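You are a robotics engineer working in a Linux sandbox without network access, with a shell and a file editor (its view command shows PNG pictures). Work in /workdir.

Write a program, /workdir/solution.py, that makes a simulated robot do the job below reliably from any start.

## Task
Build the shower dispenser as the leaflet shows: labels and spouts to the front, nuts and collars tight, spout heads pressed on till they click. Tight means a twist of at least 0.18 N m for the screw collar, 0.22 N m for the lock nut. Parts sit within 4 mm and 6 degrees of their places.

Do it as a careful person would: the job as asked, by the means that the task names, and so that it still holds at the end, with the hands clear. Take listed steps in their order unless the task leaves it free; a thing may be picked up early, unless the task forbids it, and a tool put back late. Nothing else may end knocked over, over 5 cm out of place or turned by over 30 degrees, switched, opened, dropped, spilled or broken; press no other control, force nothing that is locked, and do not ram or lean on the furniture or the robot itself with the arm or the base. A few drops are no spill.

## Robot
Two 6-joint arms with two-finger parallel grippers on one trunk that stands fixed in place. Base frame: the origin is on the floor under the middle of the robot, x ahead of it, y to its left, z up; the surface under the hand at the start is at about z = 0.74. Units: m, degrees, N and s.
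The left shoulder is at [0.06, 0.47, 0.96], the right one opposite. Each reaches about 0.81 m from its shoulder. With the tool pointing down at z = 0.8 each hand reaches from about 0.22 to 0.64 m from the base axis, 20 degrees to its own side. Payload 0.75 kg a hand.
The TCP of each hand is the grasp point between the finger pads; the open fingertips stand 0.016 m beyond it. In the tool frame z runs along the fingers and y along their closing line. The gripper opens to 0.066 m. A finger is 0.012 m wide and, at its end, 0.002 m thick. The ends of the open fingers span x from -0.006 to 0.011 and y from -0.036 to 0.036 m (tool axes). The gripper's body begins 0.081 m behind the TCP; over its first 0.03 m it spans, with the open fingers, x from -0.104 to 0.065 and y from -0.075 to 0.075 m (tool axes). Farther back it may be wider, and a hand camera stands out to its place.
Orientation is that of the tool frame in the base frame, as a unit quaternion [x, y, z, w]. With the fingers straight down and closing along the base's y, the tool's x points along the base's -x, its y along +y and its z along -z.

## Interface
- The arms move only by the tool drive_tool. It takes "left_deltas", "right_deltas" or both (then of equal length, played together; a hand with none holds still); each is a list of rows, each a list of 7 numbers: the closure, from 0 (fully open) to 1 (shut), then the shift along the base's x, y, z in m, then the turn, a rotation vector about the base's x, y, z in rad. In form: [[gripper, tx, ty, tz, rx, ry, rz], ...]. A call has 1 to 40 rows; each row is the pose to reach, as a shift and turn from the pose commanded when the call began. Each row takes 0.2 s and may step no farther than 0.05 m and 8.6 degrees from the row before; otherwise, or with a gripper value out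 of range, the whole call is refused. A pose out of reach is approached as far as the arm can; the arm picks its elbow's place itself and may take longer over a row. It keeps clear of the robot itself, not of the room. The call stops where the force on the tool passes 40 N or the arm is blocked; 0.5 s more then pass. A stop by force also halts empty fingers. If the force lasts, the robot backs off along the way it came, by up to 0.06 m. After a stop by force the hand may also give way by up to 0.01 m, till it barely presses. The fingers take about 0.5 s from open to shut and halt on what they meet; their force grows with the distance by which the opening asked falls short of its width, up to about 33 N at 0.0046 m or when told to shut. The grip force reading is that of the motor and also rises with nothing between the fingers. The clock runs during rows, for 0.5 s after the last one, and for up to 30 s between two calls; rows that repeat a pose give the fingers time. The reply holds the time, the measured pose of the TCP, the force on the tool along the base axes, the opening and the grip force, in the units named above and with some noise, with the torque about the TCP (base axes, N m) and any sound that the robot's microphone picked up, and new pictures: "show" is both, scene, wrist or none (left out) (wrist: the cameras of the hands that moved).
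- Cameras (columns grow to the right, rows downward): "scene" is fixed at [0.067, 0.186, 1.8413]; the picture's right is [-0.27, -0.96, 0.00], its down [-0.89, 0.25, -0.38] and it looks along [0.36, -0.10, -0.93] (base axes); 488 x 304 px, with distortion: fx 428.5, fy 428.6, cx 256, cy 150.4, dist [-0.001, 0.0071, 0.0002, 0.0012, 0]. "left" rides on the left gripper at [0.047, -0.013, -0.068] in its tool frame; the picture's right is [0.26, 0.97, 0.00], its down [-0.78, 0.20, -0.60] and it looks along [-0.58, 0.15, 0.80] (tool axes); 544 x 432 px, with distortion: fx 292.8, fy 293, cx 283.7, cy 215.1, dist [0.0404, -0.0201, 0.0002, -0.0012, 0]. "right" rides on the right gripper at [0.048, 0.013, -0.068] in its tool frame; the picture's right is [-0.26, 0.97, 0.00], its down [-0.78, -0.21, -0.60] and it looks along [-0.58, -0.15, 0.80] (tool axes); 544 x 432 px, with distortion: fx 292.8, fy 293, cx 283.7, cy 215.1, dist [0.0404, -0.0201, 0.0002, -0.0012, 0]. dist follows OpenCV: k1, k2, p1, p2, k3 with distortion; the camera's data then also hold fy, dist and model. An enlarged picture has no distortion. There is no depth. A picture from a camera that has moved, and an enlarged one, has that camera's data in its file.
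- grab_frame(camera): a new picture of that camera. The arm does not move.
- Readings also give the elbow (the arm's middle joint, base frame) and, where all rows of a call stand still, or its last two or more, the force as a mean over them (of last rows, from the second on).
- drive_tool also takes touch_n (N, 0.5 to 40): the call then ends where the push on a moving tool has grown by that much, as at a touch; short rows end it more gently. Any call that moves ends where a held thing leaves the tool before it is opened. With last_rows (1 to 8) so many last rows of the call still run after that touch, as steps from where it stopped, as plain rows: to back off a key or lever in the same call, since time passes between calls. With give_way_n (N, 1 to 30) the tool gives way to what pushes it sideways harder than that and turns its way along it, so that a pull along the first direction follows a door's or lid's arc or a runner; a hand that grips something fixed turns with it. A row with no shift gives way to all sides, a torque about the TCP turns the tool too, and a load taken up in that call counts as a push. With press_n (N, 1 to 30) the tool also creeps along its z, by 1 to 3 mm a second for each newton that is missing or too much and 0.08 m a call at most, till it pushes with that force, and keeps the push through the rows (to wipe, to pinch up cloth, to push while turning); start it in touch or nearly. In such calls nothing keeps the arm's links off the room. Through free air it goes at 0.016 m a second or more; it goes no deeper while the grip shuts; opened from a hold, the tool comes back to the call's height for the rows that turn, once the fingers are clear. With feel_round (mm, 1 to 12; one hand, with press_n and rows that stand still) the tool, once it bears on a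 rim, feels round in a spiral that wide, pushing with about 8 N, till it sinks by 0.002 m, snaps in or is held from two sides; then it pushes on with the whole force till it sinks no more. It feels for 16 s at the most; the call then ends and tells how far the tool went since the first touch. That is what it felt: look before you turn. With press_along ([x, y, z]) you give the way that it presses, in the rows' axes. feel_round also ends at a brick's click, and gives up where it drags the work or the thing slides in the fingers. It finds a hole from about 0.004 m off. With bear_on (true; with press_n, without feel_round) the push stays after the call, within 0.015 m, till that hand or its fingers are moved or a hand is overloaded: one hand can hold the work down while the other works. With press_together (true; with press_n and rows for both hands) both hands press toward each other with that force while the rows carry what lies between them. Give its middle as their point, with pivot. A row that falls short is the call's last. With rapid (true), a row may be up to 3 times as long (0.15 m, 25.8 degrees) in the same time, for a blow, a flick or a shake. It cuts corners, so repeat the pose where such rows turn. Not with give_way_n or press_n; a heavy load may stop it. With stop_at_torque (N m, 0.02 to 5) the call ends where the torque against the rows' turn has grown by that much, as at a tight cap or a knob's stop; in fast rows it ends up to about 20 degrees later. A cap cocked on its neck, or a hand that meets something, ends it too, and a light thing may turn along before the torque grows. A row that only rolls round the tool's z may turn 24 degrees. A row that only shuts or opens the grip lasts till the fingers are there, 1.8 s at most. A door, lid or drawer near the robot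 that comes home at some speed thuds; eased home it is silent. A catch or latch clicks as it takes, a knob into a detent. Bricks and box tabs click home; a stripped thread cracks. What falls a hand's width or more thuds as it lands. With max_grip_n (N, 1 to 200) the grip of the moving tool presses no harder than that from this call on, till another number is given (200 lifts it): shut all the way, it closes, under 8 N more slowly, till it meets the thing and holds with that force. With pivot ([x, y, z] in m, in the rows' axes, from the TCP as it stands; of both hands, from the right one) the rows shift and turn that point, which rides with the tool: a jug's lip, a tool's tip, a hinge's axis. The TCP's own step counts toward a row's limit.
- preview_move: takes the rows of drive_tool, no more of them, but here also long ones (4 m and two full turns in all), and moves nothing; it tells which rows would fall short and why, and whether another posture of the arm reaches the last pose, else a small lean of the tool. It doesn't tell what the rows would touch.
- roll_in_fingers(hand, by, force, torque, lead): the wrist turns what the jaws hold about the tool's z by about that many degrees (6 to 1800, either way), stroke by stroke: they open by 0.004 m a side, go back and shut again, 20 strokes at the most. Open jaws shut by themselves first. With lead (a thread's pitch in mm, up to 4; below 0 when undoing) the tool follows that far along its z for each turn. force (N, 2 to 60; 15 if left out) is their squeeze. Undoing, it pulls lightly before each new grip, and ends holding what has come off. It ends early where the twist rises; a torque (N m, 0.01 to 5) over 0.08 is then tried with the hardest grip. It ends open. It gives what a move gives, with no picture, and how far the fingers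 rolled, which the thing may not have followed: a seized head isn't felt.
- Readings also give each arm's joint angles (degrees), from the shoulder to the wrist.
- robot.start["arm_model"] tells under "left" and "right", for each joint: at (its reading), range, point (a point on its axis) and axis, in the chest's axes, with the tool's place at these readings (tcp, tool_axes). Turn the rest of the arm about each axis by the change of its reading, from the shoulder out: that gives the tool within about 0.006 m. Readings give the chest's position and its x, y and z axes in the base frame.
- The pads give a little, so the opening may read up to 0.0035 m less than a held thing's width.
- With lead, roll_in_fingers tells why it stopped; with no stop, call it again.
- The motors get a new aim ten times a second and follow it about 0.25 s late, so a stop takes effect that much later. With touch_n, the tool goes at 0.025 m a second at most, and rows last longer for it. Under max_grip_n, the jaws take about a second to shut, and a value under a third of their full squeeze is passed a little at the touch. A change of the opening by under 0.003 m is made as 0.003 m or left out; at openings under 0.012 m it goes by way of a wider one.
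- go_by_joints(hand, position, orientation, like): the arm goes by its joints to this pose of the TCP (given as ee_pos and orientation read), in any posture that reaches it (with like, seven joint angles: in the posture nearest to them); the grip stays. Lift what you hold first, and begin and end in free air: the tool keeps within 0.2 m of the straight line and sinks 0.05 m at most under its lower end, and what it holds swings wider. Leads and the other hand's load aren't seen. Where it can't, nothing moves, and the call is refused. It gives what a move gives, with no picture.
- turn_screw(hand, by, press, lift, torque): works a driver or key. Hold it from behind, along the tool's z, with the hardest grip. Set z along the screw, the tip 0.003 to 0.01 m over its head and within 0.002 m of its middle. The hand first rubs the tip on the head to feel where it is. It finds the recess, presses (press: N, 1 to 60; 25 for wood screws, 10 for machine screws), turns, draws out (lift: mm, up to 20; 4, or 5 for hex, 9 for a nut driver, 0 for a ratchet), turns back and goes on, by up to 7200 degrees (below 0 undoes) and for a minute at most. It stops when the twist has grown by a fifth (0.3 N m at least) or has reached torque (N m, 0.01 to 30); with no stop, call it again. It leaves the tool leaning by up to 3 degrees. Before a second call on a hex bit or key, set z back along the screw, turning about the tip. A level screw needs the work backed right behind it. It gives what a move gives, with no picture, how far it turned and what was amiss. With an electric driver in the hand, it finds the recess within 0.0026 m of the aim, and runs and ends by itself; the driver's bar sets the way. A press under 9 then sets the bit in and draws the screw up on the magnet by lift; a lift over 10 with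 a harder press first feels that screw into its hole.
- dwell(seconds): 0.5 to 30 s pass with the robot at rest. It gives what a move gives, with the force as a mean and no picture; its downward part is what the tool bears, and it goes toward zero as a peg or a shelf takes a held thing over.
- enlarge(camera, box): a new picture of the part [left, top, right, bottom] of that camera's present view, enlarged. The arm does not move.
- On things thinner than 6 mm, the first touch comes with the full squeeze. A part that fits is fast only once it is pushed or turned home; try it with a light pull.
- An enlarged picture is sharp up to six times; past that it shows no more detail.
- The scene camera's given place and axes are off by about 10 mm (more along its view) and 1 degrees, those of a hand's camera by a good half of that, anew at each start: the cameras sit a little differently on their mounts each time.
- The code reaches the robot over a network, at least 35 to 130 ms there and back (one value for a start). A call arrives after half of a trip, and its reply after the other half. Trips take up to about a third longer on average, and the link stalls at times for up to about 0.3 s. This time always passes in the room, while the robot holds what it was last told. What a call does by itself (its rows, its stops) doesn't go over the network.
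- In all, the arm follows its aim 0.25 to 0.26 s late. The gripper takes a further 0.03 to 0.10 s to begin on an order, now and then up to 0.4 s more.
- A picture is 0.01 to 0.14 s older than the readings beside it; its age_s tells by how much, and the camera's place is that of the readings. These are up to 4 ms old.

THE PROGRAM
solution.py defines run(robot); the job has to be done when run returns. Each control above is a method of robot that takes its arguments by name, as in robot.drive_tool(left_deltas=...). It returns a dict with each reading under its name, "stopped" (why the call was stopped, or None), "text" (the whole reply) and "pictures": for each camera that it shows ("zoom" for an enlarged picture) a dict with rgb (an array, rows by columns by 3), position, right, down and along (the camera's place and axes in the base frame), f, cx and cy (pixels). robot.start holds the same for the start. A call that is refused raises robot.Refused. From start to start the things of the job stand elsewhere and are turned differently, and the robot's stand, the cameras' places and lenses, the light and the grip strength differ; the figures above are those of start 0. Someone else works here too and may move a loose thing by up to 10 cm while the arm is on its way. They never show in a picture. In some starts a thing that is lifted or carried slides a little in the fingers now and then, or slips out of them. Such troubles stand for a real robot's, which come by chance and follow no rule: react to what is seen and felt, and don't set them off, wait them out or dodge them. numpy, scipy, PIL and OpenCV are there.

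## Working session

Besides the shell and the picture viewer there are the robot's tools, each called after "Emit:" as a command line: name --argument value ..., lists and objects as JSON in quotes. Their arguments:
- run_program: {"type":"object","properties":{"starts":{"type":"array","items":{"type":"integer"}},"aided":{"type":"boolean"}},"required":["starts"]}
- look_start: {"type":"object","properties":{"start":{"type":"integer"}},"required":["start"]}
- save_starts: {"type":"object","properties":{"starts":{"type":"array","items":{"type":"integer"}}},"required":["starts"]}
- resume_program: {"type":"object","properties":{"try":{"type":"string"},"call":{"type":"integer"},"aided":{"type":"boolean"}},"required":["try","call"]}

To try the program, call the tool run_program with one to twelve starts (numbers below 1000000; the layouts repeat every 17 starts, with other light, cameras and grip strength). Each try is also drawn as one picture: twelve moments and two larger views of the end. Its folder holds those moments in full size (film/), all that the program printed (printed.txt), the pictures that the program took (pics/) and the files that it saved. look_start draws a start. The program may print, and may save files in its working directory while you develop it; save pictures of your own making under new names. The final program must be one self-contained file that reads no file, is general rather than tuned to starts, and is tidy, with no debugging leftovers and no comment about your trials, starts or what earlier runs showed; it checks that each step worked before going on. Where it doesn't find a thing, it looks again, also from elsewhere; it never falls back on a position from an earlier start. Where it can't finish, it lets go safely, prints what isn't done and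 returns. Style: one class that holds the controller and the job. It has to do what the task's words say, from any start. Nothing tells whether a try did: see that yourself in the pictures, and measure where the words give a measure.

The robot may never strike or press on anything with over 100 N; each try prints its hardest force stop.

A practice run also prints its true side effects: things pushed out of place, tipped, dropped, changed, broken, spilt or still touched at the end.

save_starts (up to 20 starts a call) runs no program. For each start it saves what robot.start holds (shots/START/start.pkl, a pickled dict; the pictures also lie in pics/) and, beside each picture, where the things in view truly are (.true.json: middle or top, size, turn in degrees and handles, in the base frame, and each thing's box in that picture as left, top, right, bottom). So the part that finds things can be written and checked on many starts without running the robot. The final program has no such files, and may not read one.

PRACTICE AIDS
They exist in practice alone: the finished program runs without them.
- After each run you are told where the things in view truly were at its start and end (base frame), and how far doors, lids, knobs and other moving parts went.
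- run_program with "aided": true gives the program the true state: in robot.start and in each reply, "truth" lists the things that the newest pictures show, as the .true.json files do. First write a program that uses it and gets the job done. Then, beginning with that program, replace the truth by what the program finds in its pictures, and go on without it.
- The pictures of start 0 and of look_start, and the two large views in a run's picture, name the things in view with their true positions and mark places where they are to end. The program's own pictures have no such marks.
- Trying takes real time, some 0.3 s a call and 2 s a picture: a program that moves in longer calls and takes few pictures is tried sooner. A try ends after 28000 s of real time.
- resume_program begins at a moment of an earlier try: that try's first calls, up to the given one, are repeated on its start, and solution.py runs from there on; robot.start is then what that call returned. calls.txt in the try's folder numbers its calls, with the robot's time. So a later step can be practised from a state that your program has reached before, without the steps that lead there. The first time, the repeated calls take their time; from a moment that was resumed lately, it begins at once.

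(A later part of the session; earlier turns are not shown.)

```bash
cd /workdir && cat src/h_ctrl.py src/i_move.py
```

```text
# ---------------------------------------------------------------- the controller and the job

class DispenserJob:
    """Drives the two arms, keeps track of where things are, and builds the dispenser.

    A step that does not work out raises RuntimeError.
    """

    def __init__(self, robot):
        self.robot = robot
        self.reply, self.joints = None, {}
        self.loads = {hand: None for hand in HANDS}
        self.note(robot.start)
        self.aims = {hand: self.joints[hand] - slackness(hand, self.joints[hand])[0] for hand in HANDS}
        self.learning = {hand: 1.0 for hand in HANDS}
        self.closures = {hand: 0.0 for hand in HANDS}
        self.errors = {hand: np.zeros(len(ERROR_SPREAD)) for hand in HANDS}
        self.mounts = {}
        for hand in HANDS:
            picture = robot.start["pictures"][hand]
            camera = frame(picture["position"], np.c_[picture["right"], picture["down"], picture["along"]])
            self.mounts[hand] = inverse(forward(hand, self.joints[hand])) @ camera
        self.base = None
        self.sightings, self.whites, self.slots, self.steps = [], {}, [], []
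        self.platform = thing("platform", PLATFORM, flat(0, 0))
        self.things = [thing("table", TABLE_TOP, flat(0, 0)), self.platform]
        self.unknown = [thing("anything on the table", TABLE_LOAD, flat(0, 0))]
        self.random = np.random.default_rng(0)

    # ------------------------------------------------------------ where the hands are

    def note(self, reply):
        if "left_ee_pos" in reply:
            self.reply = reply
            heard = reply.get("heard") or ""
            self.joints = {hand: read_joints(reply, hand) for hand in HANDS}
            for hand, load in self.loads.items():
                if load:
                    load.part.pose = self.tool(hand) @ load.hold
                    load.part.clicked = "snap" in heard or load.part.clicked and "pop" not in heard
        return reply

    def true_joints(self, hand, joints):
        return joints + joint_errors(hand, joints, self.errors[hand])

    def tool(self, hand, joints=None):
        """The tool's true pose at these readings."""
        return forward(hand, self.true_joints(hand, self.joints[hand] if joints is None else joints))

    def opening(self, hand):
        return self.reply[hand + "_gripper_width"]

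    def mount(self, hand):
        return self.mounts[hand] @ nudge(self.errors[hand][12:])

    def joints_for(self, hand, pose, like=None):
        """The readings at which the tool truly has this pose; None if it is out of reach."""
        joints = backward(hand, pose, like)
        if joints is None:
            return None
        joints = joints - joint_errors(hand, joints, self.errors[hand])
        return joints if within_limits(joints) else None

    # ------------------------------------------------------------ moving

    def aims_along(self, hand, path, lead):
        """Aims, a row apart, that lead the joints along a path, each ahead of its joint by the friction's play."""
        aims, last = [self.aims[hand]], self.joints[hand]
        for joints in path:
            sag, play = slackness(hand, joints)
            way, rest = np.where(abs(lead) > 0.2 * DEG, lead, joints - last), joints - sag + lead
            moved = abs(way) > 0.04 * DEG
            aim = np.where(moved, rest + np.sign(way) * play, np.clip(aims[-1], rest - play, rest + play))
            last = np.where(moved, joints, last)
            aims += joint_path(hand, aims[-1], aim, 0.042)
        return aims

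    def drive(self, paths, free=True, lead=0.0, **options):
        """Follow paths of joint readings; free says that the hands end up touching nothing."""
        aims = {hand: self.aims_along(hand, path, lead) for hand, path in paths.items()}
        length = max(len(each) for each in aims.values())
        for first in range(0, length - 1, 40):
            for hand, each in aims.items():
                poses = [forward(hand, aim) for aim in (each + each[-1:] * (length - len(each)))[first:first + 41]]
                options[hand + "_deltas"] = [
                    [self.closures[hand], *(pose - poses[0])[:3, 3].tolist(), *rotvec(pose @ inverse(poses[0])).tolist()]
                    for pose in poses[1:]]
            try:
                reply = self.note(self.robot.drive_tool(**options))
            except self.robot.Refused as refusal:
                raise RuntimeError("a move was refused: %s" % refusal)
            if reply["stopped"]:
                break
        for hand, path in paths.items():
            sag, play = slackness(hand, self.joints[hand])
            aim = aims[hand][-1] + free * self.learning[hand] * (self.joints[hand] - path[-1])
            self.learning[hand] = 1.0 if reply["stopped"] else LEARNING if free else self.learning[hand]
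            play = 0 if reply["stopped"] else play + 0.5 * DEG if free else np.pi
            self.aims[hand] = np.clip(aim, self.joints[hand] - sag - play, self.joints[hand] - sag + play)
        return reply

    def swing(self, goals, **options):
        """Move one or both hands by their joints to these readings."""
        count = max(len(joint_path(hand, self.joints[hand], goal)) for hand, goal in goals.items())
        return self.drive({hand: joint_path(hand, self.joints[hand], goal, count=count) + [goal]
                           for hand, goal in goals.items()}, **options)

    def set_fingers(self, openings, **options):
        for hand, opening in openings.items():
            self.closures[hand] = float(np.clip(1 - opening / FULL_OPENING, 0, 1))
        return self.drive({hand: [self.joints[hand]] * 3 for hand in openings}, free=False, **options)

    # ------------------------------------------------------------ looking

    def look(self, hand, box=None):
        """A picture from this hand's camera, or an enlarged part of it."""
        if box is None:
            picture = self.note(self.robot.grab_frame(camera=hand))["pictures"][hand]
        else:
            picture = self.robot.enlarge(camera=hand, box=[int(side) for side in box])["pictures"]["zoom"]
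        return self.locate_view(make_view(picture, hand, self.joints[hand], self.opening(hand)))

    def locate_view(self, view):
        view.camera = self.tool(view.hand, view.joints) @ self.mount(view.hand)
        view.white = self.whites.get(view.hand)
        mask_fingers(view, self.mounts[view.hand])
        return view

    def viewpoint(self, hand, point, axes, distance, slope=(-0.02, -0.42)):
        """The pose with these axes from which the camera shows a point at this distance and slope."""
        spot = apply(self.mount(hand), unit(np.r_[slope, 1.0]) * distance)
        return frame(point - axes @ spot, axes)

    def peer(self, spot, hands=HANDS, side=None):
        """A picture of a spot from some free place, as nearly as can be from a side if one is given."""
        goals = []
        for _ in range(4000):
            hand = hands[self.random.integers(len(hands))]
            heading = np.arctan2(*(spot - shoulder_of(hand))[1::-1])
            yaw, lean, toward = self.random.uniform((-110, 0, -50), (110, 50, 50)) * DEG
            axes = tool_axes(heading + yaw, lean, heading + toward)
            pose = self.viewpoint(hand, spot, axes, self.random.uniform(0.2, 0.42))
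            goal, eye = self.joints_for(hand, pose), (pose @ self.mount(hand))[:3, 3]
            if goal is None or goal[2] < 28 * DEG or pose[2, 3] > 1.12 or self.room(hand, goal) < 0.02:
                continue
            if not hidden_among(self.things, (spot + 0.04 * unit(eye - spot))[None], eye)[0]:
                goals.append((0 if side is None else unit(eye - spot) @ side, hand, goal))
            if len(goals) == (1 if side is None else 60):
                break
        if not goals:
            raise RuntimeError("no place to look from")
        _, hand, goal = max(goals, key=lambda each: each[0])
        self.park(other_hand(hand))
        self.travel(hand, goal)
        return self.look(hand)

    # ------------------------------------------------------------ calibration

    def sight_base(self, view, spread, guess=None):
        """Fit the base in a picture; a good fit is kept for the calibration."""
        guess = self.base if guess is None else guess
        eye = view.camera[:3, 3]
        fit = fit_edges([(view, lambda values: visible_edges(BASE, guess @ nudge(values), eye),
                          lambda values: inverse(view.camera) @ guess @ nudge(values))], spread, 200)
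        if fit.share < 0.45 or fit.count < 250:
            return None
        seen = inverse(view.camera) @ guess @ nudge(fit.values)
        covariance = 30 * np.linalg.inv(fit.information) + np.diag(np.r_[[0.2 * MM] * 3, [0.05 * DEG] * 3] ** 2)
        pose = view.camera @ seen
        slopes = np.kron(np.eye(2), pose[:3, :3].T) @ jacobian(view.hand, view.joints, pose[:3, 3])
        covariance += slopes @ slopes.T * (0.1 * DEG) ** 2
        self.sightings.append(SimpleNamespace(hand=view.hand, joints=view.joints, seen=seen,
                                              weights=np.linalg.cholesky(np.linalg.inv(covariance)).T))
        return pose

    def calibrate(self):
        """Find the base's place and the arms' errors that explain all sightings of the base."""
        size = len(ERROR_SPREAD)
        prior = np.r_[np.zeros(3), np.tile(ERROR_SPREAD ** -2.0, 2)]
        for _ in range(6):
            information = np.diag(prior + 1e-6)
            push = -prior * np.r_[np.zeros(3), self.errors["left"], self.errors["right"]]
            for sighting in self.sightings:
                hand, joints = sighting.hand, sighting.joints
                pose = self.tool(hand, joints) @ self.mount(hand) @ sighting.seen
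                local = np.kron(np.eye(2), pose[:3, :3].T)
                by_joint = local @ jacobian(hand, joints + self.errors[hand][:6], pose[:3, 3])
                slopes = np.zeros((6, len(prior)))
                slopes[:, :3] = -local[:, [0, 1, 5]]
                first = 3 + size * HANDS.index(hand)
                slopes[:, first:first + size] = np.c_[by_joint, by_joint * weight_torques(hand, joints),
                                                      carry_over(inverse(sighting.seen))]
                slopes, miss = sighting.weights @ slopes, sighting.weights @ gap(pose, self.base)
                trust = (1 + miss @ miss / 25) ** -0.5
                information += trust * slopes.T @ slopes
                push += trust * miss @ slopes
            step = np.linalg.solve(information, push)
            self.base = flat(*(self.base[:2, 3] + step[:2]), yaw_of(self.base) + step[2])
            for hand, change in zip(HANDS, step[3:].reshape(2, size)):
                self.errors[hand] = self.errors[hand] + change

    def find_mounts(self):
        """Find where the cameras truly sit on the grippers."""
        self.swing({hand: self.joints_for(hand, frame((0.5, SIDE[hand] * 0.5, 1.08), tool_axes())) for hand in HANDS})
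        views = []
        for opening in (0.034, 0.05, FULL_OPENING):
            self.set_fingers({hand: opening for hand in HANDS})
            views += [self.look(hand) for hand in HANDS]
        for hand in HANDS:
            self.mounts[hand], _ = find_mount([view for view in views if view.hand == hand], self.mounts[hand])

    def park_joints(self, hand):
        return self.joints_for(hand, frame((0.3, SIDE[hand] * 0.47, 1.08), tool_axes()))

    def first_sight(self, hand):
        """Look for the base from above the table's middle until a picture shows it well."""
        side = SIDE[hand]
        wide = np.r_[8 * MM, 8 * MM, 12 * MM, 2.5 * DEG, 2.5 * DEG, 2 * DEG]
        spots = [(0.45, 0.0), (0.45, 0.1 * side), (0.5, -0.08 * side), (0.4, 0.2 * side), (0.55, 0.1 * side)]
        if self.base is not None:
            spots.insert(0, apply(self.base, (-0.035, 0, 0))[:2])
        for _ in range(8):
            spot = np.r_[spots.pop(0), TABLE]
            spots.append(spot[:2] + (0.02, 0.03 * side))
            poses = [self.viewpoint(hand, spot, tool_axes(-side * 12 * DEG, lean * DEG, -side * 60 * DEG), 0.38)
                     for lean in range(0, 60, 5)]
            goals = [self.joints_for(hand, pose) for pose in poses]
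            self.swing({hand: next(goal for goal in goals if goal is not None and goal[2] > 30 * DEG)})
            view = self.look(hand)
            score, guess = rough_base(view)
            if score < 0.5:
                continue
            pose = self.sight_base(view, wide, guess) if score > 1.0 else None
            if pose is not None:
                self.base = flat(*pose[:2, 3], yaw_of(pose)) if self.base is None else self.base
                self.calibrate()
                return
            spots.insert(0, apply(guess, (-0.035, 0, 0))[:2])
        raise RuntimeError("the dispenser's base was not found")

    def study_base(self, hand):
        """Look at the base from many postures and learn the arm's errors from it; gives the pictures."""
        views = []
        for _ in range(45):
            view = self.peer(apply(self.base, (-0.03, self.random.uniform(-0.05, 0.1) * SIDE[hand], 0.02)), [hand])
            if self.sight_base(view, np.r_[[4 * MM] * 3, [1 * DEG] * 3]) is not None:
                views.append(view)
                self.calibrate()
            if len(views) == 18:
                return views
        raise RuntimeError("the %s camera does not see the base well enough" % hand)

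    def get_ready(self):
        """Learn the cameras' mounts, the arms' errors and the base's place; gives pictures taken on the way."""
        self.find_mounts()
        views = []
        for hand in HANDS:
            self.first_sight(hand)
            self.unknown[1:] = [thing("anything behind the base", BACKDROP, self.base @ frame((0.07, 0, 0), turn_y(30 * DEG)))]
            views += self.study_base(hand)[::2]
            self.park(hand)
        self.things.append(thing("base", BASE, self.base))
        return [self.locate_view(view) for view in views]
    # ------------------------------------------------------------ finding a way

    def obstacles(self, hand):
        load = self.loads[hand]
        return [one for one in self.things + self.unknown if not load or one is not load.part]

    def room(self, hand, joints):
        """The least room that the arm and its load have at these readings."""
        load = self.loads[hand]
        balls = arm_balls(hand, self.true_joints(hand, joints), load.width if load else self.opening(hand))
        if load:
            balls = np.r_[balls, shape_balls(load.part.shape, self.tool(hand, joints) @ load.hold)]
        return clearances(balls, self.obstacles(hand)).min()

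    def stretch(self, hand, start, end):
        """Readings from start to end; a load stays upright on the way. None where that cannot be."""
        if not self.loads[hand]:
            return joint_path(hand, start, end)
        first, last = self.tool(hand, start), self.tool(hand, end)
        wrists = [apply(pose, (0, 0, -TOOL_LENGTH)) for pose in (first, last)]
        yaw = yaw_of(last @ inverse(first))
        rest = rotvec(turn_z(-yaw) @ (last @ inverse(first))[:3, :3])
        for swing in (yaw, yaw - np.sign(yaw) * 2 * np.pi):
            count = 1 + int(max(norm(wrists[1] - wrists[0]) + 0.15 * abs(swing), 0.3 * (abs(swing) + norm(rest))) / 0.028)
            path = [start]
            for share in np.arange(1, count + 1) / count:
                axes = turn_z(share * swing) @ turn(share * rest) @ first[:3, :3]
                wrist = wrists[0] + share * (wrists[1] - wrists[0])
                joints = self.joints_for(hand, frame(wrist + TOOL_LENGTH * axes[:, 2], axes), path[-1])
                if joints is None or abs(joints - path[-1]).max() > 20 * DEG:
                    break
                path.append(joints)
            if len(path) > count and abs(path[-1] - end).max() < 2 * DEG:
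                return path[1:-1] + [end]
        return None

    def lifted(self, hand, joints, height, aside=(0, 0, 0), yaw=0.0):
        """The readings with the tool raised to a height, drawn toward the shoulder where it must be."""
        pose = self.tool(hand, joints)
        pose = frame(pose[:3, 3] + aside + max(0.0, height - pose[2, 3]) * UP, turn_z(yaw) @ pose[:3, :3])
        inward = unit((shoulder_of(hand) - pose[:3, 3]) * (1, 1, 0))
        for pull in np.arange(0, 0.2, 0.01):
            found = self.joints_for(hand, shifted(pose, pull * inward), joints)
            if found is not None and found[2] > 24 * DEG:
                return found
        return None

    def route(self, hand, start, goal, margins=(0.02, 0.012, 0.006), tries=150):
        """A path of readings that keeps clear of everything, by the first margin that it can; None if there is none."""
        ends = [(self.tool(hand, joints), self.room(hand, joints)) for joints in (start, goal)]

        def is_clear(joints, margin):
            pose = self.tool(hand, joints)
            aways = [(norm((pose - end)[:3, 3]) + 0.05 * norm((pose - end)[:3, :3]), room) for end, room in ends]
            return self.room(hand, joints) > min([margin] + [room - 2 * MM + 6 * margin * away for away, room in aways])

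        def detours():
            yield []
            for height in np.arange(min(end[2, 3] for end, _ in ends) + 0.04, 1.16, 0.04):
                yield [self.lifted(hand, joints, height) for joints in (start, goal)]
            for _ in range(tries):
                height, aside = self.random.uniform(0.9, 1.2), self.random.normal(0, (0.07, 0.1, 0))
                middle = self.lifted(hand, (start, goal)[self.random.integers(2)], height, aside, self.random.normal())
                raised = [self.lifted(hand, joints, self.random.uniform(height - 0.15, height)) for joints in (start, goal)]
                if self.random.random() < 0.3:
                    raised[0] = self.joints_for(hand, ends[0][0] @ frame((0, 0, -self.random.uniform(0.03, 0.12))), start)
                yield [raised[0], middle, raised[1]]

        for margin, stops in ((margin, stops) for margin in margins for stops in detours()):
            if any(stop is None for stop in stops) or not all(is_clear(stop, margin) for stop in stops):
                continue
            corners = [start] + stops + [goal]
            pieces = [self.stretch(hand, *pair) for pair in zip(corners, corners[1:])]
            if None in pieces:
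                continue
            path = [joints for piece in pieces for joints in piece + piece[-1:]]
            if all(is_clear(joints, margin) and is_clear((joints + before) / 2, margin)
                   for before, joints in zip([start] + path, path)):
                return path
        return None

    def travel(self, hand, goal):
        """Go round everything to a pose or to joint readings."""
        goal = self.joints_for(hand, goal) if goal.ndim == 2 else goal
        path = None if goal is None else self.route(hand, self.joints[hand], goal)
        if path is None:
            raise RuntimeError("no clear way for the %s arm" % hand)
        if self.drive({hand: path})["stopped"]:
            raise RuntimeError("the %s arm was stopped on its way" % hand)

    def line_to(self, hand, pose, step, start=None):
        """Readings along a straight line to a pose."""
        joints = self.joints[hand] if start is None else start
        first = self.tool(hand, joints)
        move = gap(first, pose)
        count, path = 1 + int(max(norm(move[:3]), 0.3 * norm(move[3:])) / step), []
        for share in np.arange(1, count + 1) / count:
            joints = self.joints_for(hand, first @ nudge(share * move), joints)
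            if joints is None:
                raise RuntimeError("out of the %s arm's reach" % hand)
            path.append(joints)
        return path

    def glide(self, hand, pose, step=0.015, **options):
        path = self.line_to(hand, pose, step)
        return self.drive({hand: path + path[-1:]}, **options)

    def steady(self, hand, pose, point, tolerance, tries=4):
        """Go to a pose again until a point of the tool stands over its place within the tolerance."""
        for _ in range(tries):
            miss = apply(self.tool(hand), point) - apply(pose, point)
            if norm(miss * (1, 1, 0.6)) < tolerance:
                break
            self.glide(hand, pose)

    def park(self, hand):
        if abs(self.joints[hand] - self.park_joints(hand)).max() > 5 * DEG:
            self.travel(hand, self.park_joints(hand))

    # ------------------------------------------------------------ choosing grasps

    def grasp_options(self, part, place, slack, keys=None, quick=False):
        """The cost, the best azimuth and the opening of every grasp that a hand can make on the part at this place."""
        sort, options = part.sort, {}
        near = [one for one in self.things + self.unknown if one is not part and is_near(one, place.pose)]
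        near.append(thing(part.name, part.shape, place.pose))
        for hand, (index, way) in itertools.product(HANDS, enumerate(sort.grips)):
            for lean, azimuth in itertools.product(way.leans, way.azimuths):
                key = (hand, index, lean, azimuth % sort.period)
                if keys is not None and key not in keys or quick and azimuth % 45:
                    continue
                pose = place.pose @ grasp_pose(way, azimuth, lean)
                cost, bound = way.cost + (lean / 45) ** 2, options.get(key, (np.inf,))[0]
                steps = []
                for shift in ((place.depth + HOVER) * UP, 0, -0.03 * pose[:3, 2], -STAND_OFF * pose[:3, 2])[:4 - 3 * quick]:
                    steps.append(self.joints_for(hand, shifted(pose, shift), steps[0] if steps else None))
                    cost += strain(steps[-1]) / (1 if quick else 3)
                    if cost >= bound:
                        break
                for joints in steps:
                    if not quick and cost < bound:
                        balls = arm_balls(hand, self.true_joints(hand, joints), gape(way, slack))
                        cost += crowding(balls, near) / 2
                        if pose[0, 3] < 0.34:
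                            aimed = arm_balls(hand, joints - slackness(hand, joints)[0], gape(way, slack))
                            cost += crowding(aimed, [self.platform]) / 4
                if cost < bound:
                    options[key] = (cost, azimuth, gape(way, slack))
        return options

    def table_rests(self, part):
        """Free places on the table where a part can be set down for another grasp."""
        others = [one for one in self.things if one is not part and one.name != "table"]
        rests = []
        for _ in range(1500):
            x, y = self.base[:2, 3] + self.random.uniform((-0.22, -0.42), (0.1, 0.42))
            pose = flat(x, y, self.random.uniform(-np.pi, np.pi))
            if x > 0.22 and clearances(shape_balls(part.shape, pose), others).min() > 0.02:
                rests.append(berth(pose))
        return rests[:160]

    def has_way(self, leg):
        """Whether the part can be carried as the leg plans it."""
        hand, way = leg.hand, leg.way
        ends = [shifted(place.pose @ grasp_pose(way, azimuth, leg.lean), (place.depth + HOVER) * UP)
                for place, azimuth in ((leg.part, leg.azimuth), (leg.place, leg.end_azimuth))]
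        ends = [self.joints_for(hand, pose) for pose in ends]
        self.loads[hand] = SimpleNamespace(part=leg.part, width=way.width, hold=inverse(grasp_pose(way, leg.azimuth, leg.lean)))
        path = all(end is not None for end in ends) and self.route(hand, *ends, (0.012,), 15)
        self.loads[hand] = None
        return bool(path)

    def plan_leg(self, part, goal, rests=None):
        """The next carry that brings a part toward its goal: straight there, or to a rest on the way.

        Its cost is endless where there is none.
        """
        def legs_between(starts, ends, place):
            return [SimpleNamespace(cost=starts[key][0] + ends[key][0] + sum(likeness_of(key, old) for old in part.failures),
                                    key=key, part=part, hand=key[0], way=part.sort.grips[key[1]], lean=key[2],
                                    azimuth=starts[key][1], gape=starts[key][2], place=place, final=place is goal,
                                    end_azimuth=ends[key][1], span=ends[key][-1])
                    for key in starts if key in ends]

        def relays(rest, quick):
            options = self.grasp_options(part, rest, WIDE_SLACK, starts.keys() | ends.keys(), quick)
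            onward = min(cheapest(legs_between(options, ends, goal)).cost, 40 + 50 * norm((rest.pose - goal.pose)[:2, 3]))
            legs = legs_between(starts, options, rest)
            for leg in legs:
                leg.cost += RELAY_COST + onward
            return legs

        def first_with_way(legs):
            return next(filter(self.has_way, sorted(legs, key=lambda leg: leg.cost)[:10]), cheapest([]))

        screwed = part.sort.thread and goal.rise
        ends = self.stroke_options(part, goal) if screwed else self.grasp_options(part, goal, NARROW_SLACK)
        if screwed and is_started(part, goal):
            return cheapest(legs_between(ends, ends, goal))
        starts = self.grasp_options(part, part, WIDE_SLACK)
        for key, (cost, *rest) in self.grasp_options(part, part, NARROW_SLACK).items():
            starts.setdefault(key, (cost + 2, *rest))
        direct = first_with_way(legs_between(starts, ends, goal))
        if not starts or not ends or direct.cost < RELAY_COST + 2:
            return direct
        rests = sorted(self.table_rests(part) if rests is None else rests, key=lambda rest: cheapest(relays(rest, True)).cost)
        return cheapest([direct, first_with_way([leg for rest in rests[:12] for leg in relays(rest, False)])])
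```

```bash
cd /workdir && cat src/f_parts.py src/f_room.py src/k_screw.py src/l_stock.py
```

```text
# ---------------------------------------------------------------- the parts, in millimetres
# Every part stands on z = 0 with its front toward -x.

POCKETS = (72, 0, -72)
POSTS = (132, -132)
LEANS = (-40, -25, -12, 0, 10, 20, 30, 40, 50, 60, 70)


def base_pieces():
    pieces = rect(-112, 38, -152, 152, 6) + rect(-112, 38, -152, 152, 0.5) + box(-112, 38, -152, 152, 0, 6)
    pieces += rect(-50, 34, -110, 110, 36) + box(-50, -25, -110, 110, 0, 36) + box(25, 34, -110, 110, 0, 36)
    pieces += rect(-104.5, -55.7, -101.5, 101.5, 12) + rect(-104.5, -55.7, -101.5, 101.5, 6)
    pieces += box(-111, -104.5, -109.5, 109.5, 0, 12) + box(-55.7, -50, -109.5, 109.5, 0, 12)
    for s in (-1, 1):
        pieces += line((-111, s * 109.5, 12), (-50, s * 109.5, 12)) + box(-111, -50, s * 101.5, s * 109.5, 0, 12)
        pieces += box(-25, 25, s * 25, s * 47, 0, 36) + box(-25, 25, s * 97, s * 110, 0, 36)
        pieces += ring(3.5, 7.5, -95.2, s * 135) + ring(3.5, 7.5, -45.2, s * 135)
        pieces += drum(6.9, 6, 112.3, 0, s * 132) + drum(2.6, 112.3, 125.3, 0, s * 132)
    for y in POCKETS:
        pieces += rect(-24.9, 24.9, y - 24.9, y + 24.9, 36) + rect(-24.9, 24.9, y - 24.9, y + 24.9, 6.5)
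        pieces += rect(-45, -39, y - 21.4, y + 21.4, 36)
    return pieces


def pan_pieces():
    pieces = rect(-23, 23, -100, 100, 18, 4) + rect(-20.5, 20.5, -97.5, 97.5, 18, 3) + rect(-23, 23, -100, 100, 0.5, 4)
    for s in (-1, 1):
        pieces += box(s * 20.5, s * 23, -100, 100, 0, 18) + box(-23, 23, s * 97.5, s * 100, 0, 18)
    return pieces + box(-23, 23, -100, 100, 0, 2)


def grid_pieces():
    pieces = rect(-17.3, 17.3, -93.8, 93.8, 10.6) + box(-17.3, 17.3, -93.8, 93.8, 0, 10.6) + rounded(-2.95, 2.95, -19.1, 19.1, 0, 28, 0.8)
    for s in (-1, 1):
        for x in (6.15, 9.9, 13.55):
            pieces += line((s * x, -88, 10.6), (s * x, 88, 10.6))
        for y in np.r_[-5:0, 1:6] * 15.33:
            pieces += line((-4.5, y + s * 1.96, 10.6), (4.5, y + s * 1.96, 10.6))
    return pieces


def sign_pieces():
    pieces = rect(-2.4, 2.4, -20.5, 20.5, 34) + rect(-2.4, 2.4, -20.5, 20.5, 0) + box(-2.4, 2.4, -20.5, 20.5, 0, 34)
    for x, y in itertools.product((-2.4, 2.4), (-20.5, 20.5)):
        pieces += line((x, y, 0), (x, y, 34))
    return pieces


def flask_pieces():
    return rounded(-24, 24, -24, 24, 0, 100, 5) + ring(12.9, 131) + ring(9.6, 131) + flank(13, 104, 129) + rod(12.8, 0, 131)


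def yoke_pieces():
    pieces = rect(-24, 24, -148, 148, 4, 3)
    for s in (-1, 1):
        pieces += box(s * 14, s * 24, -148, 148, 0, 4) + box(-24, 24, s * 15, s * 57, 0, 4) + box(-24, 24, s * 87, s * 148, 0, 4)
    for y in POCKETS:
        pieces += ring(15.1, 4, 0, y)
    return pieces + ring(4, 4, 0, POSTS[0]) + ring(4, 4, 0, POSTS[1])


def nut_pieces():
    return ring(13.2, 17.5) + ring(3.3, 17.5) + flank(13.7, 7, 16) + rod(13.7, 6, 17) + rod(7, 0, 6)


def pump_pieces():
    pieces = drum(4, 134.5, 152) + drum(7, 121.5, 134.5) + drum(12.9, 118.6, 121.5)
    return pieces + flank(8, 100, 118) + rod(8, 90, 118) + flank(2.4, 1, 70) + rod(2.4, 0, 90)


def collar_pieces():
    return ring(16.5, 18.3) + ring(7.6, 18.3) + flank(17, 1, 16) + ring(17, 0.3) + rod(17, 0, 17.5)


def head_pieces():
    pieces = ring(13.5, 19) + rod(13.5, 15, 19) + ring(11.4, 0.5) + flank(11.4, 1, 9) + rod(11.4, 0, 19)
    return pieces + rounded(-46.1, -11, -5, 5, 13.2, 19, 1.5)


def leaflet_pieces():
    pieces = line((0, -210, 0), (0, 210, 0)) + box(0, 100, -210, 210, 0, 301)
    return pieces + line((0, -210, 0), (0, -210, 301)) + line((0, 210, 0), (0, 210, 301))


def grip(point, width, azimuths=range(0, 360, 15), depth=9, cost=0.0, least_lean=-90):
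    """A way to hold a part: a point of it that goes round with the tool's azimuth, and its place on the pads."""
    is_round = len(azimuths) > 4
    leans = [lean for lean in (LEANS if is_round else range(-55, 71, 5)) if lean >= least_lean]
    return SimpleNamespace(point=np.array(point) * MM, width=width * MM, azimuths=azimuths, is_round=is_round,
                           cost=cost, leans=leans, pads=np.array([3, 0, depth]) * MM)


def thread(turns, tight):
    """The turns from a thread's start down to its seat, and the twist that is tight."""
    return SimpleNamespace(turns=turns, enough=tight + 0.06, aim=tight + 0.13)


def patch(tint, points):
    """Points of a part, all at one height, that have this tint."""
    return [(np.array(tint), np.array(points) * MM)]


def round_patch(tint, radius, z):
    return patch(tint, [turn_z(angle * DEG) @ (radius, 0, z) for angle in range(0, 360, 60)])


def kind(name, pieces, spacing, period, patches, grips=(), screwed=None, stance=np.eye(4), depth=0):
    """A sort of part; period is the turn, in degrees, after which it looks and fits the same.

    It is laid out in a stance over the table, standing in its rack by a depth.
    """
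    return SimpleNamespace(name=name, shape=sample_shape(pieces, spacing), period=period, patches=patches, grips=grips,
                           thread=screwed, stance=stance, depth=depth * MM)


# A tint is the logarithm of red, green and blue against the table's.
GREY, WHITE, DARK, HOLE, BRASS = (0, 0, 0), (0.4, 0.4, 0.4), (-0.62, -0.6, -0.52), (-1, -1, -1), (0.11, -0.12, -1.1)
PRODUCTS = {"shampoo": ((0.02, -0.48, -1.38), (0.34, -0.1, -0.72)),
            "conditioner": ((-1.2, -0.33, -0.32), (-0.64, 0.04, 0.06)),
            "body wash": ((-0.47, -0.78, -0.16), (-0.04, -0.32, 0.2))}

ACROSS, ALONG = (90, 270), (0, 180)
BASE = sample_shape(base_pieces(), 4)
LEAFLET = kind("leaflet", leaflet_pieces(), 8, 70, patch(WHITE, [(0, y, 3) for y in range(-205, 206, 41)])
               + patch(DARK, [(0, y, 40) for y in (-185, -150, -115, -70, -30)]),
               stance=frame((0, 0, 6 * MM), turn_y(30 * DEG)))
PAN = kind("drip pan", pan_pieces(), 4, 180, patch(WHITE, [(0, y, 10) for y in range(-80, 81, 40)]),
           [grip((0, y, 15), 2.5, ACROSS, depth=10) for y in (-21.75, 21.75)]
           + [grip((0, 0, 14), 46, ACROSS, depth=10, cost=1)])
GRID = kind("drip grid", grid_pieces(), 3, 180, [], [grip((0, 0, 22), 5.9, ACROSS), grip((0, 0, 22), 38.2, ALONG, cost=1.5)])
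SIGNS = [kind(product + " sign", sign_pieces(), 1.5, 180, patch(tints[1], [(0, y, 33) for y in range(-18, 19, 6)]),
              [grip((0, 0, 26), 4.8, ACROSS), grip((0, 0, 26), 41, ALONG, cost=0.5)], None, frame(4 * MM * UP), 10)
         for product, tints in PRODUCTS.items()]
FLASKS = [kind(product + " flask", flask_pieces(), 3, 360, round_patch(tints[0], 17, 100) + round_patch(tints[0], 11, 131),
               [grip((0, 0, 88), 47.6, ALONG + ACROSS), grip((0, 0, 119), 25.6, cost=3)]) for product, tints in PRODUCTS.items()]
YOKE = kind("locking yoke", yoke_pieces(), 4, 180, [],
            [grip((0, 0, 2), 48, ACROSS, depth=11), grip((0, 0, 3.3), 48, ACROSS, depth=14, cost=12)]
            + [grip((1, y, 2), 44, ALONG, depth=11) for y in (-36, 36)], None, frame(12 * MM * UP))
NUT = kind("lock nut", nut_pieces(), 1.5, 15, round_patch(BRASS, 8, 17.5), [grip((0, 0, 12), 27.4)], thread(5.5, 0.22))
PUMP = kind("pump insert", pump_pieces(), 1.5, 15, round_patch(WHITE, 9, 121.5) + round_patch(WHITE, 2, 150),
            [grip((0, 0, 131), 14, depth=11, least_lean=10)], None, frame(8 * MM * UP), 119)
COLLAR = kind("screw collar", collar_pieces(), 1.5, 15, round_patch(GREY, 12, 18) + round_patch(HOLE, 2, 18),
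              [grip((0, 0, 12), 34)], thread(2.1, 0.18))
HEAD = kind("spout head", head_pieces(), 1.5, 360, round_patch(DARK, 7, 19) + patch(DARK, [(-25, 0, 19), (-40, 0, 19)]),
            [grip((0, 0, 15), 27, [(side + off) % 360 for side in ALONG for off in range(-36, 37, 12)])])
SIGN_RACK = sample_shape(box(-15.5, 15.5, -112, 112, 0, 14), 4)
PUMP_RACK = sample_shape(box(-24, 24, -90, 90, 123, 126.6) + box(-30, 30, -90, 90, 0, 6)
                         + box(-24, 24, -90, -84, 0, 126) + box(-24, 24, 84, 90, 0, 126), 4)
YOKE_RESTS = sample_shape(box(-34, 34, -120, -85, 0, 12) + box(-34, 34, 85, 120, 0, 12)
                          + box(-14, 14, -120, 120, 0, 7), 4)
ASSEMBLY = sample_shape(box(-24, 24, -148, 148, 0, 135) + box(-17, 17, -89, 89, 0, 172), 4)
TABLE_TOP = sample_shape(box(-500, 1500, -1500, 1500, -100, 0), 4)
TABLE_LOAD = sample_shape(box(170, 1500, -1500, 1500, 0, 165), 4)
NEAR_LOAD = sample_shape(rod(130, 0, 135), 4)
BACKDROP = sample_shape(box(0, 200, -350, 350, 0, 310), 4)
PLATFORM = sample_shape(box(-200, 174, -620, 620, 33, 95) + rod(60, 0, 900) + rod(90, 93, 270, 60, 470)
                        + rod(90, 93, 270, 60, -470), 4)


def thing(name, shape, pose, sort=None):
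    """Something in the room; a part also has a sort, and a depth to which it stands in something."""
    return SimpleNamespace(name=name, shape=shape, pose=pose, sort=sort, depth=0.0, home=False, clicked=False,
                           faces=np.zeros(4), failures=[])


def berth(pose, depth=0.0, rise=0.0):
    """A place that a part enters from above by a depth, of which the last rise is screwed or pressed."""
    return SimpleNamespace(pose=pose, depth=depth, rise=rise, filled=False)


def is_started(part, seat):
    """Whether a part stands on the thread or the stem of its seat."""
    miss = gap(seat.pose, part.pose)
    return norm(miss[:2]) < 4 * MM and abs(miss[2]) < seat.rise + 3 * MM


def cheapest(legs):
    return min(legs, key=lambda leg: leg.cost, default=SimpleNamespace(cost=np.inf))


def likeness_of(key, other):
    """How alike two grasps are, each given as hand, grip, lean and azimuth."""
    return (key[1] == other[1]) * (1 + 2 * (key[0] == other[0] and abs(key[2] - other[2]) < 15))


def grasp_pose(way, azimuth, lean):
    """The tool's pose in the part's frame; a lean above zero puts the camera on the lower side."""
    axes = tool_axes(azimuth * DEG, lean * DEG, azimuth * DEG)
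    return frame(turn_z(azimuth * DEG) @ way.point - axes @ way.pads, axes)


def least_width(way):
    """The least opening that the fingers read with the part between them."""
    return max(0.4 * MM, way.width - 5 * MM)


def gape(way, slack):
    """The opening that leaves this slack beside a grip."""
    return float(np.clip(way.width + 2 * slack, 0.014, FULL_OPENING))


WIDE_SLACK, NARROW_SLACK = 8 * MM, 4 * MM
HOVER, STAND_OFF = 12 * MM, 70 * MM
RELAY_COST = 5
# ---------------------------------------------------------------- keeping clear

def capsule(start, end, first, last=None):
    """Balls (x, y, z, radius), in metres, along a stretch given in millimetres."""
    start, end = np.r_[start, first], np.r_[end, first if last is None else last]
    balls, share = [], 0.0
    while share < 1:
        balls.append(start + share * (end - start))
        share += max(3, 1.1 * balls[-1][3]) / max(norm((end - start)[:3]), 1)
    return np.array(balls + [end]) * MM


FINGER_BALLS = np.r_[capsule((8.5, 1, 15), (18, 15, -42), 1, 13), capsule((0.5, 1, 15), (-17, 15, -48), 1, 13),
                     capsule((4.5, 1, 15), (0, 15, -45), 1, 13), capsule((-10, 17, -62), (10, 17, -62), 15)]
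BODY_BALLS = np.r_[capsule((-10, -65, -83), (-10, 65, -83), 13), capsule((10, -65, -83), (10, 65, -83), 13),
                   capsule((-16, -72, -76), (16, -72, -76), 5), capsule((-16, 72, -76), (16, 72, -76), 5),
                   capsule((-14, 0, -108), (-52, 0, -122), 32, 19), capsule((-92, 0, -114), (-76, 0, -121), 32),
                   capsule((51, -12, -83), (51, 12, -83), 18), capsule((0, 0, -145), (0, 0, -200), 45)]


def arm_balls(hand, joints, opening):
    """Balls that cover the fingers, the gripper and the forearm at these true joint angles."""
    elbow, wrist, tool, _ = chain(hand, joints)
    finger = FINGER_BALLS + (0, opening / 2, 0, 0)
    balls = np.r_[finger, finger * (1, -1, 1, 1), BODY_BALLS]
    balls[:, :3] = apply(tool, balls[:, :3])
    return np.r_[balls, np.c_[np.linspace(wrist, elbow, 8), np.full(8, 0.045)]]


def shape_balls(shape, pose):
    """Small balls over a part's outline."""
    return np.c_[apply(pose, shape.points), shape.radii][shape.radii >= 0][::2]


def distances(shape, points):
    """How far points in the shape's frame lie outside its solids."""
    boxes, rods, points = shape.boxes, shape.rods, points[:, None]
    beyond = np.maximum(boxes[:, 0] - points, points - boxes[:, 1])
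    radial = np.linalg.norm(points[..., :2] - rods[:, :2], axis=-1) - rods[:, 2]
    axial = np.maximum(rods[:, 3] - points[..., 2], points[..., 2] - rods[:, 4])
    beyond = np.concatenate([beyond, np.stack([radial, axial, np.full_like(axial, -1)], -1)], 1)
    return (np.linalg.norm(np.maximum(beyond, 0), axis=-1) + np.minimum(beyond.max(-1), 0)).min(1)


def is_near(one, pose):
    """Whether a thing is near enough to a pose to be in the way of a hand there."""
    return distances(one.shape, apply(inverse(one.pose), pose[None, :3, 3]))[0] < 0.33


def clearances(balls, things, enough=0.025):
    """The room between each ball and the nearest of the things, up to enough."""
    room = np.full(len(balls), enough)
    for one in things:
        local = (balls[:, :3] - one.pose[:3, 3]) @ one.pose[:3, :3]
        near = np.maximum(one.shape.low - local, local - one.shape.high).max(1) < balls[:, 3] + enough
        if near.any():
            room[near] = np.minimum(room[near], distances(one.shape, local[near]) - balls[near, 3])
    return room


def crowding(balls, things):
    """A cost that grows as the balls near the things; endless where they touch."""
    room = clearances(balls, things, 0.012)
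    if room.min() < 0:
        return np.inf
    return float(np.clip(balls[:, 3] / 0.02, 0.05, 1) @ (1 - room / 0.012) ** 2)


def strain(joints):
    """A cost that grows as the elbow or the wrist straightens and as joints near their limits."""
    if joints is None or joints[2] < 25 * DEG or joints[4] < 16 * DEG:
        return np.inf
    spare = np.minimum(joints - JOINT_LOW, JOINT_HIGH - joints).min() / DEG
    shorts = ((50 - joints[2] / DEG) / 16, (35 - joints[4] / DEG) / 15, (18 - spare) / 12)
    return sum(max(0.0, short) ** 2 for short in shorts) if spare > 3 else np.inf
    # ------------------------------------------------------------ screwing

    def stroke_options(self, part, place):
        """For each hand and lean, the best arc to turn a part through at this place: cost, start, opening, span."""
        way, options, step, count = part.sort.grips[0], {}, 7.5, 48
        opening = gape(way, NARROW_SLACK)
        others = [one for one in self.things if one is not part and is_near(one, place.pose)]
        for hand, lean in itertools.product(HANDS, LEANS):
            rolls, costs = [], []
            for index in range(count):
                pose = place.pose @ grasp_pose(way, -step * index, lean)
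                joints = self.joints_for(hand, pose)
                cost = (strain(joints) + strain(self.joints_for(hand, shifted(pose, (place.depth + HOVER) * UP)))) / 2
                if cost < np.inf:
                    balls = arm_balls(hand, self.true_joints(hand, joints), opening)
                    cost += (crowding(balls + (0, 0, 0, 3 * MM), others)
                             + crowding(balls, [thing(part.name, part.shape, place.pose)])) / 2
                costs.append(cost)
                rolls.append(0 if joints is None else joints[5])
            for first, steps in itertools.product(range(count), range(4, 21, 2)):
                arc = np.arange(first, first + steps + 1) % count
                cost = np.take(costs, arc).mean() + (lean / 45) ** 2 + 240 / (step * steps)
                smooth = abs(np.diff(np.take(rolls, arc))).max() < 30 * DEG
                if smooth and cost < options.get((hand, 0, lean, 0), (np.inf,))[0]:
                    options[hand, 0, lean, 0] = (cost, 360 - step * first, opening, step * steps)
        return options

    def twist(self, hand, pose, grasp, start, end, **options):
        """Turn the hand about a part's axis, in degrees, as far as it reaches; gives the azimuth that it got to."""
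        path = [self.joints[hand]]
        for azimuth in np.linspace(start, end, 2 + int(abs(end - start) / 6.5))[1:]:
            joints = self.joints_for(hand, pose @ frame(axes=turn_z(azimuth * DEG)) @ grasp, path[-1])
            path += [] if joints is None else [joints]
        stopped = self.drive({hand: path[1:] + path[-1:]}, free=self.closures[hand] < 1, **options)["stopped"]
        if stopped and "torque" not in stopped:
            raise RuntimeError("the %s hand was stopped in a turn" % hand)
        middle = (start + end) / 2
        return middle + wrap(yaw_of(inverse(pose) @ self.tool(hand) @ inverse(grasp)) / DEG - middle, 360)

    def torque(self, hand):
        """The wrist's torque against tightening."""
        axis = self.tool(hand)[:3, 2]
        return np.dot(self.reply[hand + "_moment"], axis) / axis[2]

    def screw_on(self, leg, seat):
        """Start a held part on its thread, then turn it down stroke by stroke till the wrist feels it tight."""
        part, hand, way, rise, start = leg.part, leg.hand, leg.way, leg.place.rise, leg.end_azimuth
        grasp, thread = grasp_pose(way, 0, leg.lean), part.sort.thread
        azimuth, height = start, (part.pose - seat)[2, 3]
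        if self.loads[hand]:
            held = frame(axes=turn_z(-leg.azimuth * DEG)) @ inverse(self.loads[hand].hold)
            self.loads[hand], height = None, rise
            azimuth = self.twist(hand, shifted(seat, (rise - 3 * MM) * UP), held, start, start - leg.span)
        idle, best, seated, turned = [], 0.0, False, 0.0
        while turned < 1.6 * thread.turns + 2:
            turned += max(start - azimuth, 20) / 360
            part.pose = pose = shifted(seat, max(0.0, height - rise * turned / thread.turns) * UP)
            self.set_fingers({hand: gape(way, NARROW_SLACK)}, max_grip_n=200)
            self.twist(hand, pose, grasp, azimuth, start)
            self.steady(hand, pose @ grasp_pose(way, start, leg.lean), way.pads, (1.2 if seated else 2) * MM, 3)
            self.set_fingers({hand: 0}, max_grip_n=200 if seated else 16)
            if self.opening(hand) < least_width(way):
                raise RuntimeError("the fingers missed the %s" % part.name)
            if seated:
                twists = [0.0]
                for aim in start - np.arange(4, min(leg.span, 60) + 1, 4):
                    azimuth = self.twist(hand, pose, grasp, aim + 4, aim)
                    twists.append(self.torque(hand) - np.median(idle or [0.2]))
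                    if twists[-1] > thread.aim and twists[-2] > thread.enough or self.opening(hand) < least_width(way):
                        break
                held_twist = np.minimum(twists[1:], twists[:-1]).max()
                if held_twist > thread.enough and (max(twists) > thread.aim or best > thread.enough):
                    return
                best, seated = held_twist, max(twists) > 0.12
            else:
                azimuth = self.twist(hand, pose, grasp, start, start - leg.span, stop_at_torque=0.12)
                seated = bool(self.reply["stopped"])
                idle += [] if seated else [self.torque(hand)]
        raise RuntimeError("the %s does not come tight" % part.name)
    # ------------------------------------------------------------ taking stock

    def survey(self):
        """Pictures of the table's two ends from above; they also tell each camera's colour cast."""
        views = []
        for x, y, lean in ((0.25, 0.5, -12), (0.39, 0.55, 0), (0.52, 0.52, 0), (0.59, 0.4, 18), (0.48, 0.26, 0),
                           (0.36, 0.28, 0), (0.25, 0.26, -15)):
            poses = {hand: frame((x, SIDE[hand] * y, 1.08), tool_axes(0, lean * DEG)) for hand in HANDS}
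            self.swing({hand: self.joints_for(hand, pose) for hand, pose in poses.items()})
            views += [self.look(hand) for hand in HANDS]
        grid = level_grid(self.base[:2, 3] - (0.03, 0), (0.22, 0.6), 0.01)
        for hand in HANDS:
            maps = [from_above(view, grid, TABLE) for view in views if view.hand == hand]
            self.whites[hand] = np.median(np.concatenate([picture[seen] for picture, seen in maps]), 0)
        return views

    def candidates(self, part, views, grid, stances, places):
        """The likeliest poses of a part, on the table or in one of some places, each fitted to its best pictures."""
        others, fits = [one for one in self.things if one is not part], []
        guesses = [(score, pose, berth(pose @ inverse(stance), part.sort.depth * (stance is part.sort.stance)))
                   for stance in stances for score, pose in likely_poses(views, others, grid, part.sort, stance, 3)]
        guesses += [(0.25, shifted(place.pose, place.rise / 2 * UP), place) for place in places]
        turns = 1 * MM / part.shape.high[1] if part.sort.period > 60 else 1e-4
        for score, part.pose, place in guesses:
            spread = [2 * MM, 2 * MM + 0.05 * part.shape.high[1], 0.7 * MM + place.rise / 2, 0.1 * DEG, 0.1 * DEG, turns]
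            fit = self.fit_thing(best_views(views, others, part, 4), part, spread, place.pose)
            fit.worth, fit.depth = score * fit.share * (fit.share > 0.36), place.depth
            fits.append(fit)
        return sorted(fits, key=lambda fit: -fit.worth)

    def find(self, part, views, grid, stances, places=()):
        """Find a part on a piece of the table; in doubt, look at the likely places and at those least seen."""
        for attempt in range(9):
            fits = self.candidates(part, views, grid, stances, places)
            if fits[0].worth > 0.13 - 0.01 * attempt:
                part.pose, part.depth = fits[0].pose, fits[0].depth
                return
            if attempt % 2:
                cover = cv2.blur(fuse_level(views, [], grid, TABLE + 0.02)[2], (25, 25))
                cover = cover + self.random.uniform(0, 0.02, cover.shape) + (grid[..., 0] < 0.2)
                spot = np.r_[grid.reshape(-1, 2)[cover.argmin()], TABLE]
            else:
                spot = apply(fits[attempt // 2 % len(fits)].pose, part.shape.high * UP)
            try:
                views.append(self.peer(spot, side=None if attempt else UP))
            except RuntimeError as trouble:
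                print(trouble)
        raise RuntimeError("the %s was not found" % part.name)

    def read_label(self, flask, views):
        """Take the face of a flask that most likely bears the label as its front; look at it till that is sure."""
        for _ in range(4):
            side = unit(0.7 * UP - flask.pose[:3, 0])
            views = views or [self.peer(apply(flask.pose, 0.06 * UP), side=side)]
            flask.faces = flask.faces + sum(label_signs(view, self.things, flask) for view in views)
            face, views = flask.faces.argmax(), []
            flask.pose, flask.faces = flask.pose @ frame(axes=turn_z(face * np.pi / 2)), np.roll(flask.faces, -face)
            if flask.faces[0] - flask.faces[1:].max() > 0.2:
                return

    def take_stock(self, views):
        """Find the leaflet, every part and the racks that some of them stand in."""
        views = [self.locate_view(view) for view in views + self.survey()]
        table = level_grid((0.51, 0), (0.34, 0.7), CELL)
        behind = level_grid(self.base[:2, 3] + (0.2, 0), (0.16, 0.4), CELL)
        for sort in [LEAFLET] + FLASKS + [PUMP] * 3 + [YOKE, PAN, GRID] + SIGNS + [HEAD] * 3 + [NUT] * 2 + [COLLAR] * 3:
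            part = thing(sort.name, sort.shape, None, sort)
            beside = [level_grid(one.pose[:2, 3], (0.15, 0.15), CELL) for one in self.things if one.depth == sort.depth > 0]
            self.find(part, views, behind if sort is LEAFLET else beside[0] if beside else table, [sort.stance])
            self.things.append(part)
        for shape, sorts in ((SIGN_RACK, SIGNS), (PUMP_RACK, [PUMP]), (YOKE_RESTS, [YOKE])):
            places = np.array([part.pose[:2, 3] for part in self.parts(*sorts)])
            along = np.linalg.svd(places - places.mean(0))[2][0] if len(places) > 1 else self.parts(*sorts)[0].pose[:2, 1]
            self.things.append(thing("rack", shape, flat(*places.mean(0), np.arctan2(-along[0], along[1]))))
        self.unknown = []
        self.slots = [berth(part.pose, part.depth) for part in self.things if part.depth]
        for flask in self.parts(*FLASKS):
            self.read_label(flask, views)

    def parts(self, *sorts):
        return [one for sort in sorts for one in self.things if one.sort is sort]
```

```bash
cd /workdir && ls runs | tail -15 && ls runs/037_start115/*.ck runs/037_start113/*.ck runs/037_start111/*.ck | xargs -n 20 | cut -c1-900; cat lib.py | head -30; cat cs.py lg.sh
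```

```text
033_start106
034_start106
035_start106
036_start106
037_start108
037_start109
037_start110
037_start111
037_start112
037_start113
037_start114
037_start115
037_start116
038_start13
039_start13
runs/037_start111/c00_119.ck runs/037_start111/c01_159.ck runs/037_start111/c02_183.ck runs/037_start111/c03_206.ck runs/037_start111/c04_240.ck runs/037_start111/c05_270.ck runs/037_start111/c06_290.ck runs/037_start111/c07_316.ck runs/037_start111/c08_343.ck runs/037_start111/c09_372.ck runs/037_start111/c10_403.ck runs/037_start111/c11_563.ck runs/037_start111/c12_678.ck runs/037_start111/c13_712.ck runs/037_start111/c14_750.ck runs/037_start111/c15_782.ck runs/037_start111/c16_851.ck runs/037_start111/c17_869.ck runs/037_start111/c18_952.ck runs/037_start111/c19_1037.ck
runs/037_start111/c20_1056.ck runs/037_start111/c21_1082.ck runs/037_start111/c22_1111.ck runs/037_start111/c23_1153.ck runs/037_start113/c00_112.ck runs/037_start113/c01_133.ck runs/037_start113/c02_154.ck runs/037_start113/c03_178.ck runs/037_start113/c04_207.ck runs/037_start113/c05_245.ck runs/037_start113/c06_266.ck runs/037_start113/c07_295.ck runs/037_start113/c08_327.ck runs/037_start113/c09_356.ck runs/037_start113/c10_381.ck runs/037_start113/c11_401.ck runs/037_start113/c12_495.ck runs/037_start115/c00_110.ck runs/037_start115/c01_134.ck runs/037_start115/c02_161.ck
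runs/037_start115/c03_182.ck runs/037_start115/c04_200.ck runs/037_start115/c05_226.ck runs/037_start115/c06_463.ck runs/037_start115/c07_638.ck runs/037_start115/c08_662.ck
import glob as _g,pickle,json,os,sys,time
_src="\n\n".join(open(_f).read() for _f in sorted(_g.glob("/workdir/src/*.py"))); import linecache as _lc; _lc.cache["SRC"]=(len(_src),None,_src.splitlines(True),"SRC"); exec(compile(_src,"SRC","exec"))
sys.path.insert(0,'/workdir')
from scipy.optimize import least_squares
from ld import gam,sheet
np.set_printoptions(linewidth=200,suppress=True)
def draw(v,pts,scale=1.5,g=0.6,col=(255,0,0),im=None):
    if im is None: im=cv2.resize(gam(v.rgb,g),None,fx=scale,fy=scale,interpolation=cv2.INTER_CUBIC)
    for u in pts:
        if abs(u).max()<5000: cv2.circle(im,tuple(np.round(((u+.5)*scale-.5)*16).astype(int)),14,col,-1,cv2.LINE_AA,4)
    return im
def truth(s):
    T={}
    for f in _g.glob(f'/workdir/shots/{s%17}/pics/*.true.json'):
        for t in json.load(open(f))['things']: T[(t['name'],tuple(t['centre']))]=t
    return list(T.values())
def pack(v):
    d=dict(vars(v)); d['rgb']=cv2.imencode('.png',v.rgb)[1]; d['blurred']={}; d['free']=None; return d
def unpack(d):
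    v=SimpleNamespace(**d); v.rgb=cv2.imdecode(d['rgb'],1); v.free=np.ones(v.rgb.shape[:2],np.uint8); v.blurred={}; v.beside={}; v.wanted=None; return v
def f3(a,k=1): return np.round(np.asarray(a)*k,2)
def six(g): return np.round(np.asarray(g)*np.r_[[1e3]*3,[1/DEG]*3],2)
def freefit(views,build,place,G,gsig,n_pose,psig,iters=6,reach0=6,groups=None,spacing=4,ps=None,wid0=2.5,others=None):
    """joint fit of named geometry G (build(ns)->pieces) and per-group pose values; place(v,p)->model in camera"""
    global steps_along
    keep_steps=steps_along
    steps_along=lambda l,sp:(np.arange(max(2,round(round(l+.137,-1)/sp)))+.5)/max(2,round(round(l+.137,-1)/sp))
    groups=groups or list(range(len(views))); ng=max(groups)+1
    g0=np.array(list(G.values()),float); g=g0.copy(); ps=np.zeros((ng,n_pose)) if ps is None else ps.copy(); k=len(g)
    gs=np.array([gsig.get(n,gsig['*']) for n in G]); mk=lambda g:sample_shape(build(SimpleNamespace(**dict(zip(G,g)))),spacing)
import sys,re
# cs.py RUN pattern-index : print compact carry
run=sys.argv[1]; txt=open(f'/workdir/runs/{run}/log.txt').read().split('== MARK')
for k in sys.argv[2].split(','):
    for b in txt:
        if b.startswith(' c%02d'%int(k)):
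            for l in b.splitlines():
                if re.match(r'   (\d+ glide|fingers|tw)',l) and len(sys.argv)<4: continue
                l=re.sub(r' +',' ',l); l=re.sub(r'(fit#\d+) [a-z ]+ (rest|held) share',r'\1 \2',l).replace('true-est','TE')
                print(l[:140])
#!/bin/bash
grep -v -E "^   ([0-9]+ glide|fingers)" runs/$1/log.txt | sed -e 's/  */ /g' | cut -c1-${2:-150}
```

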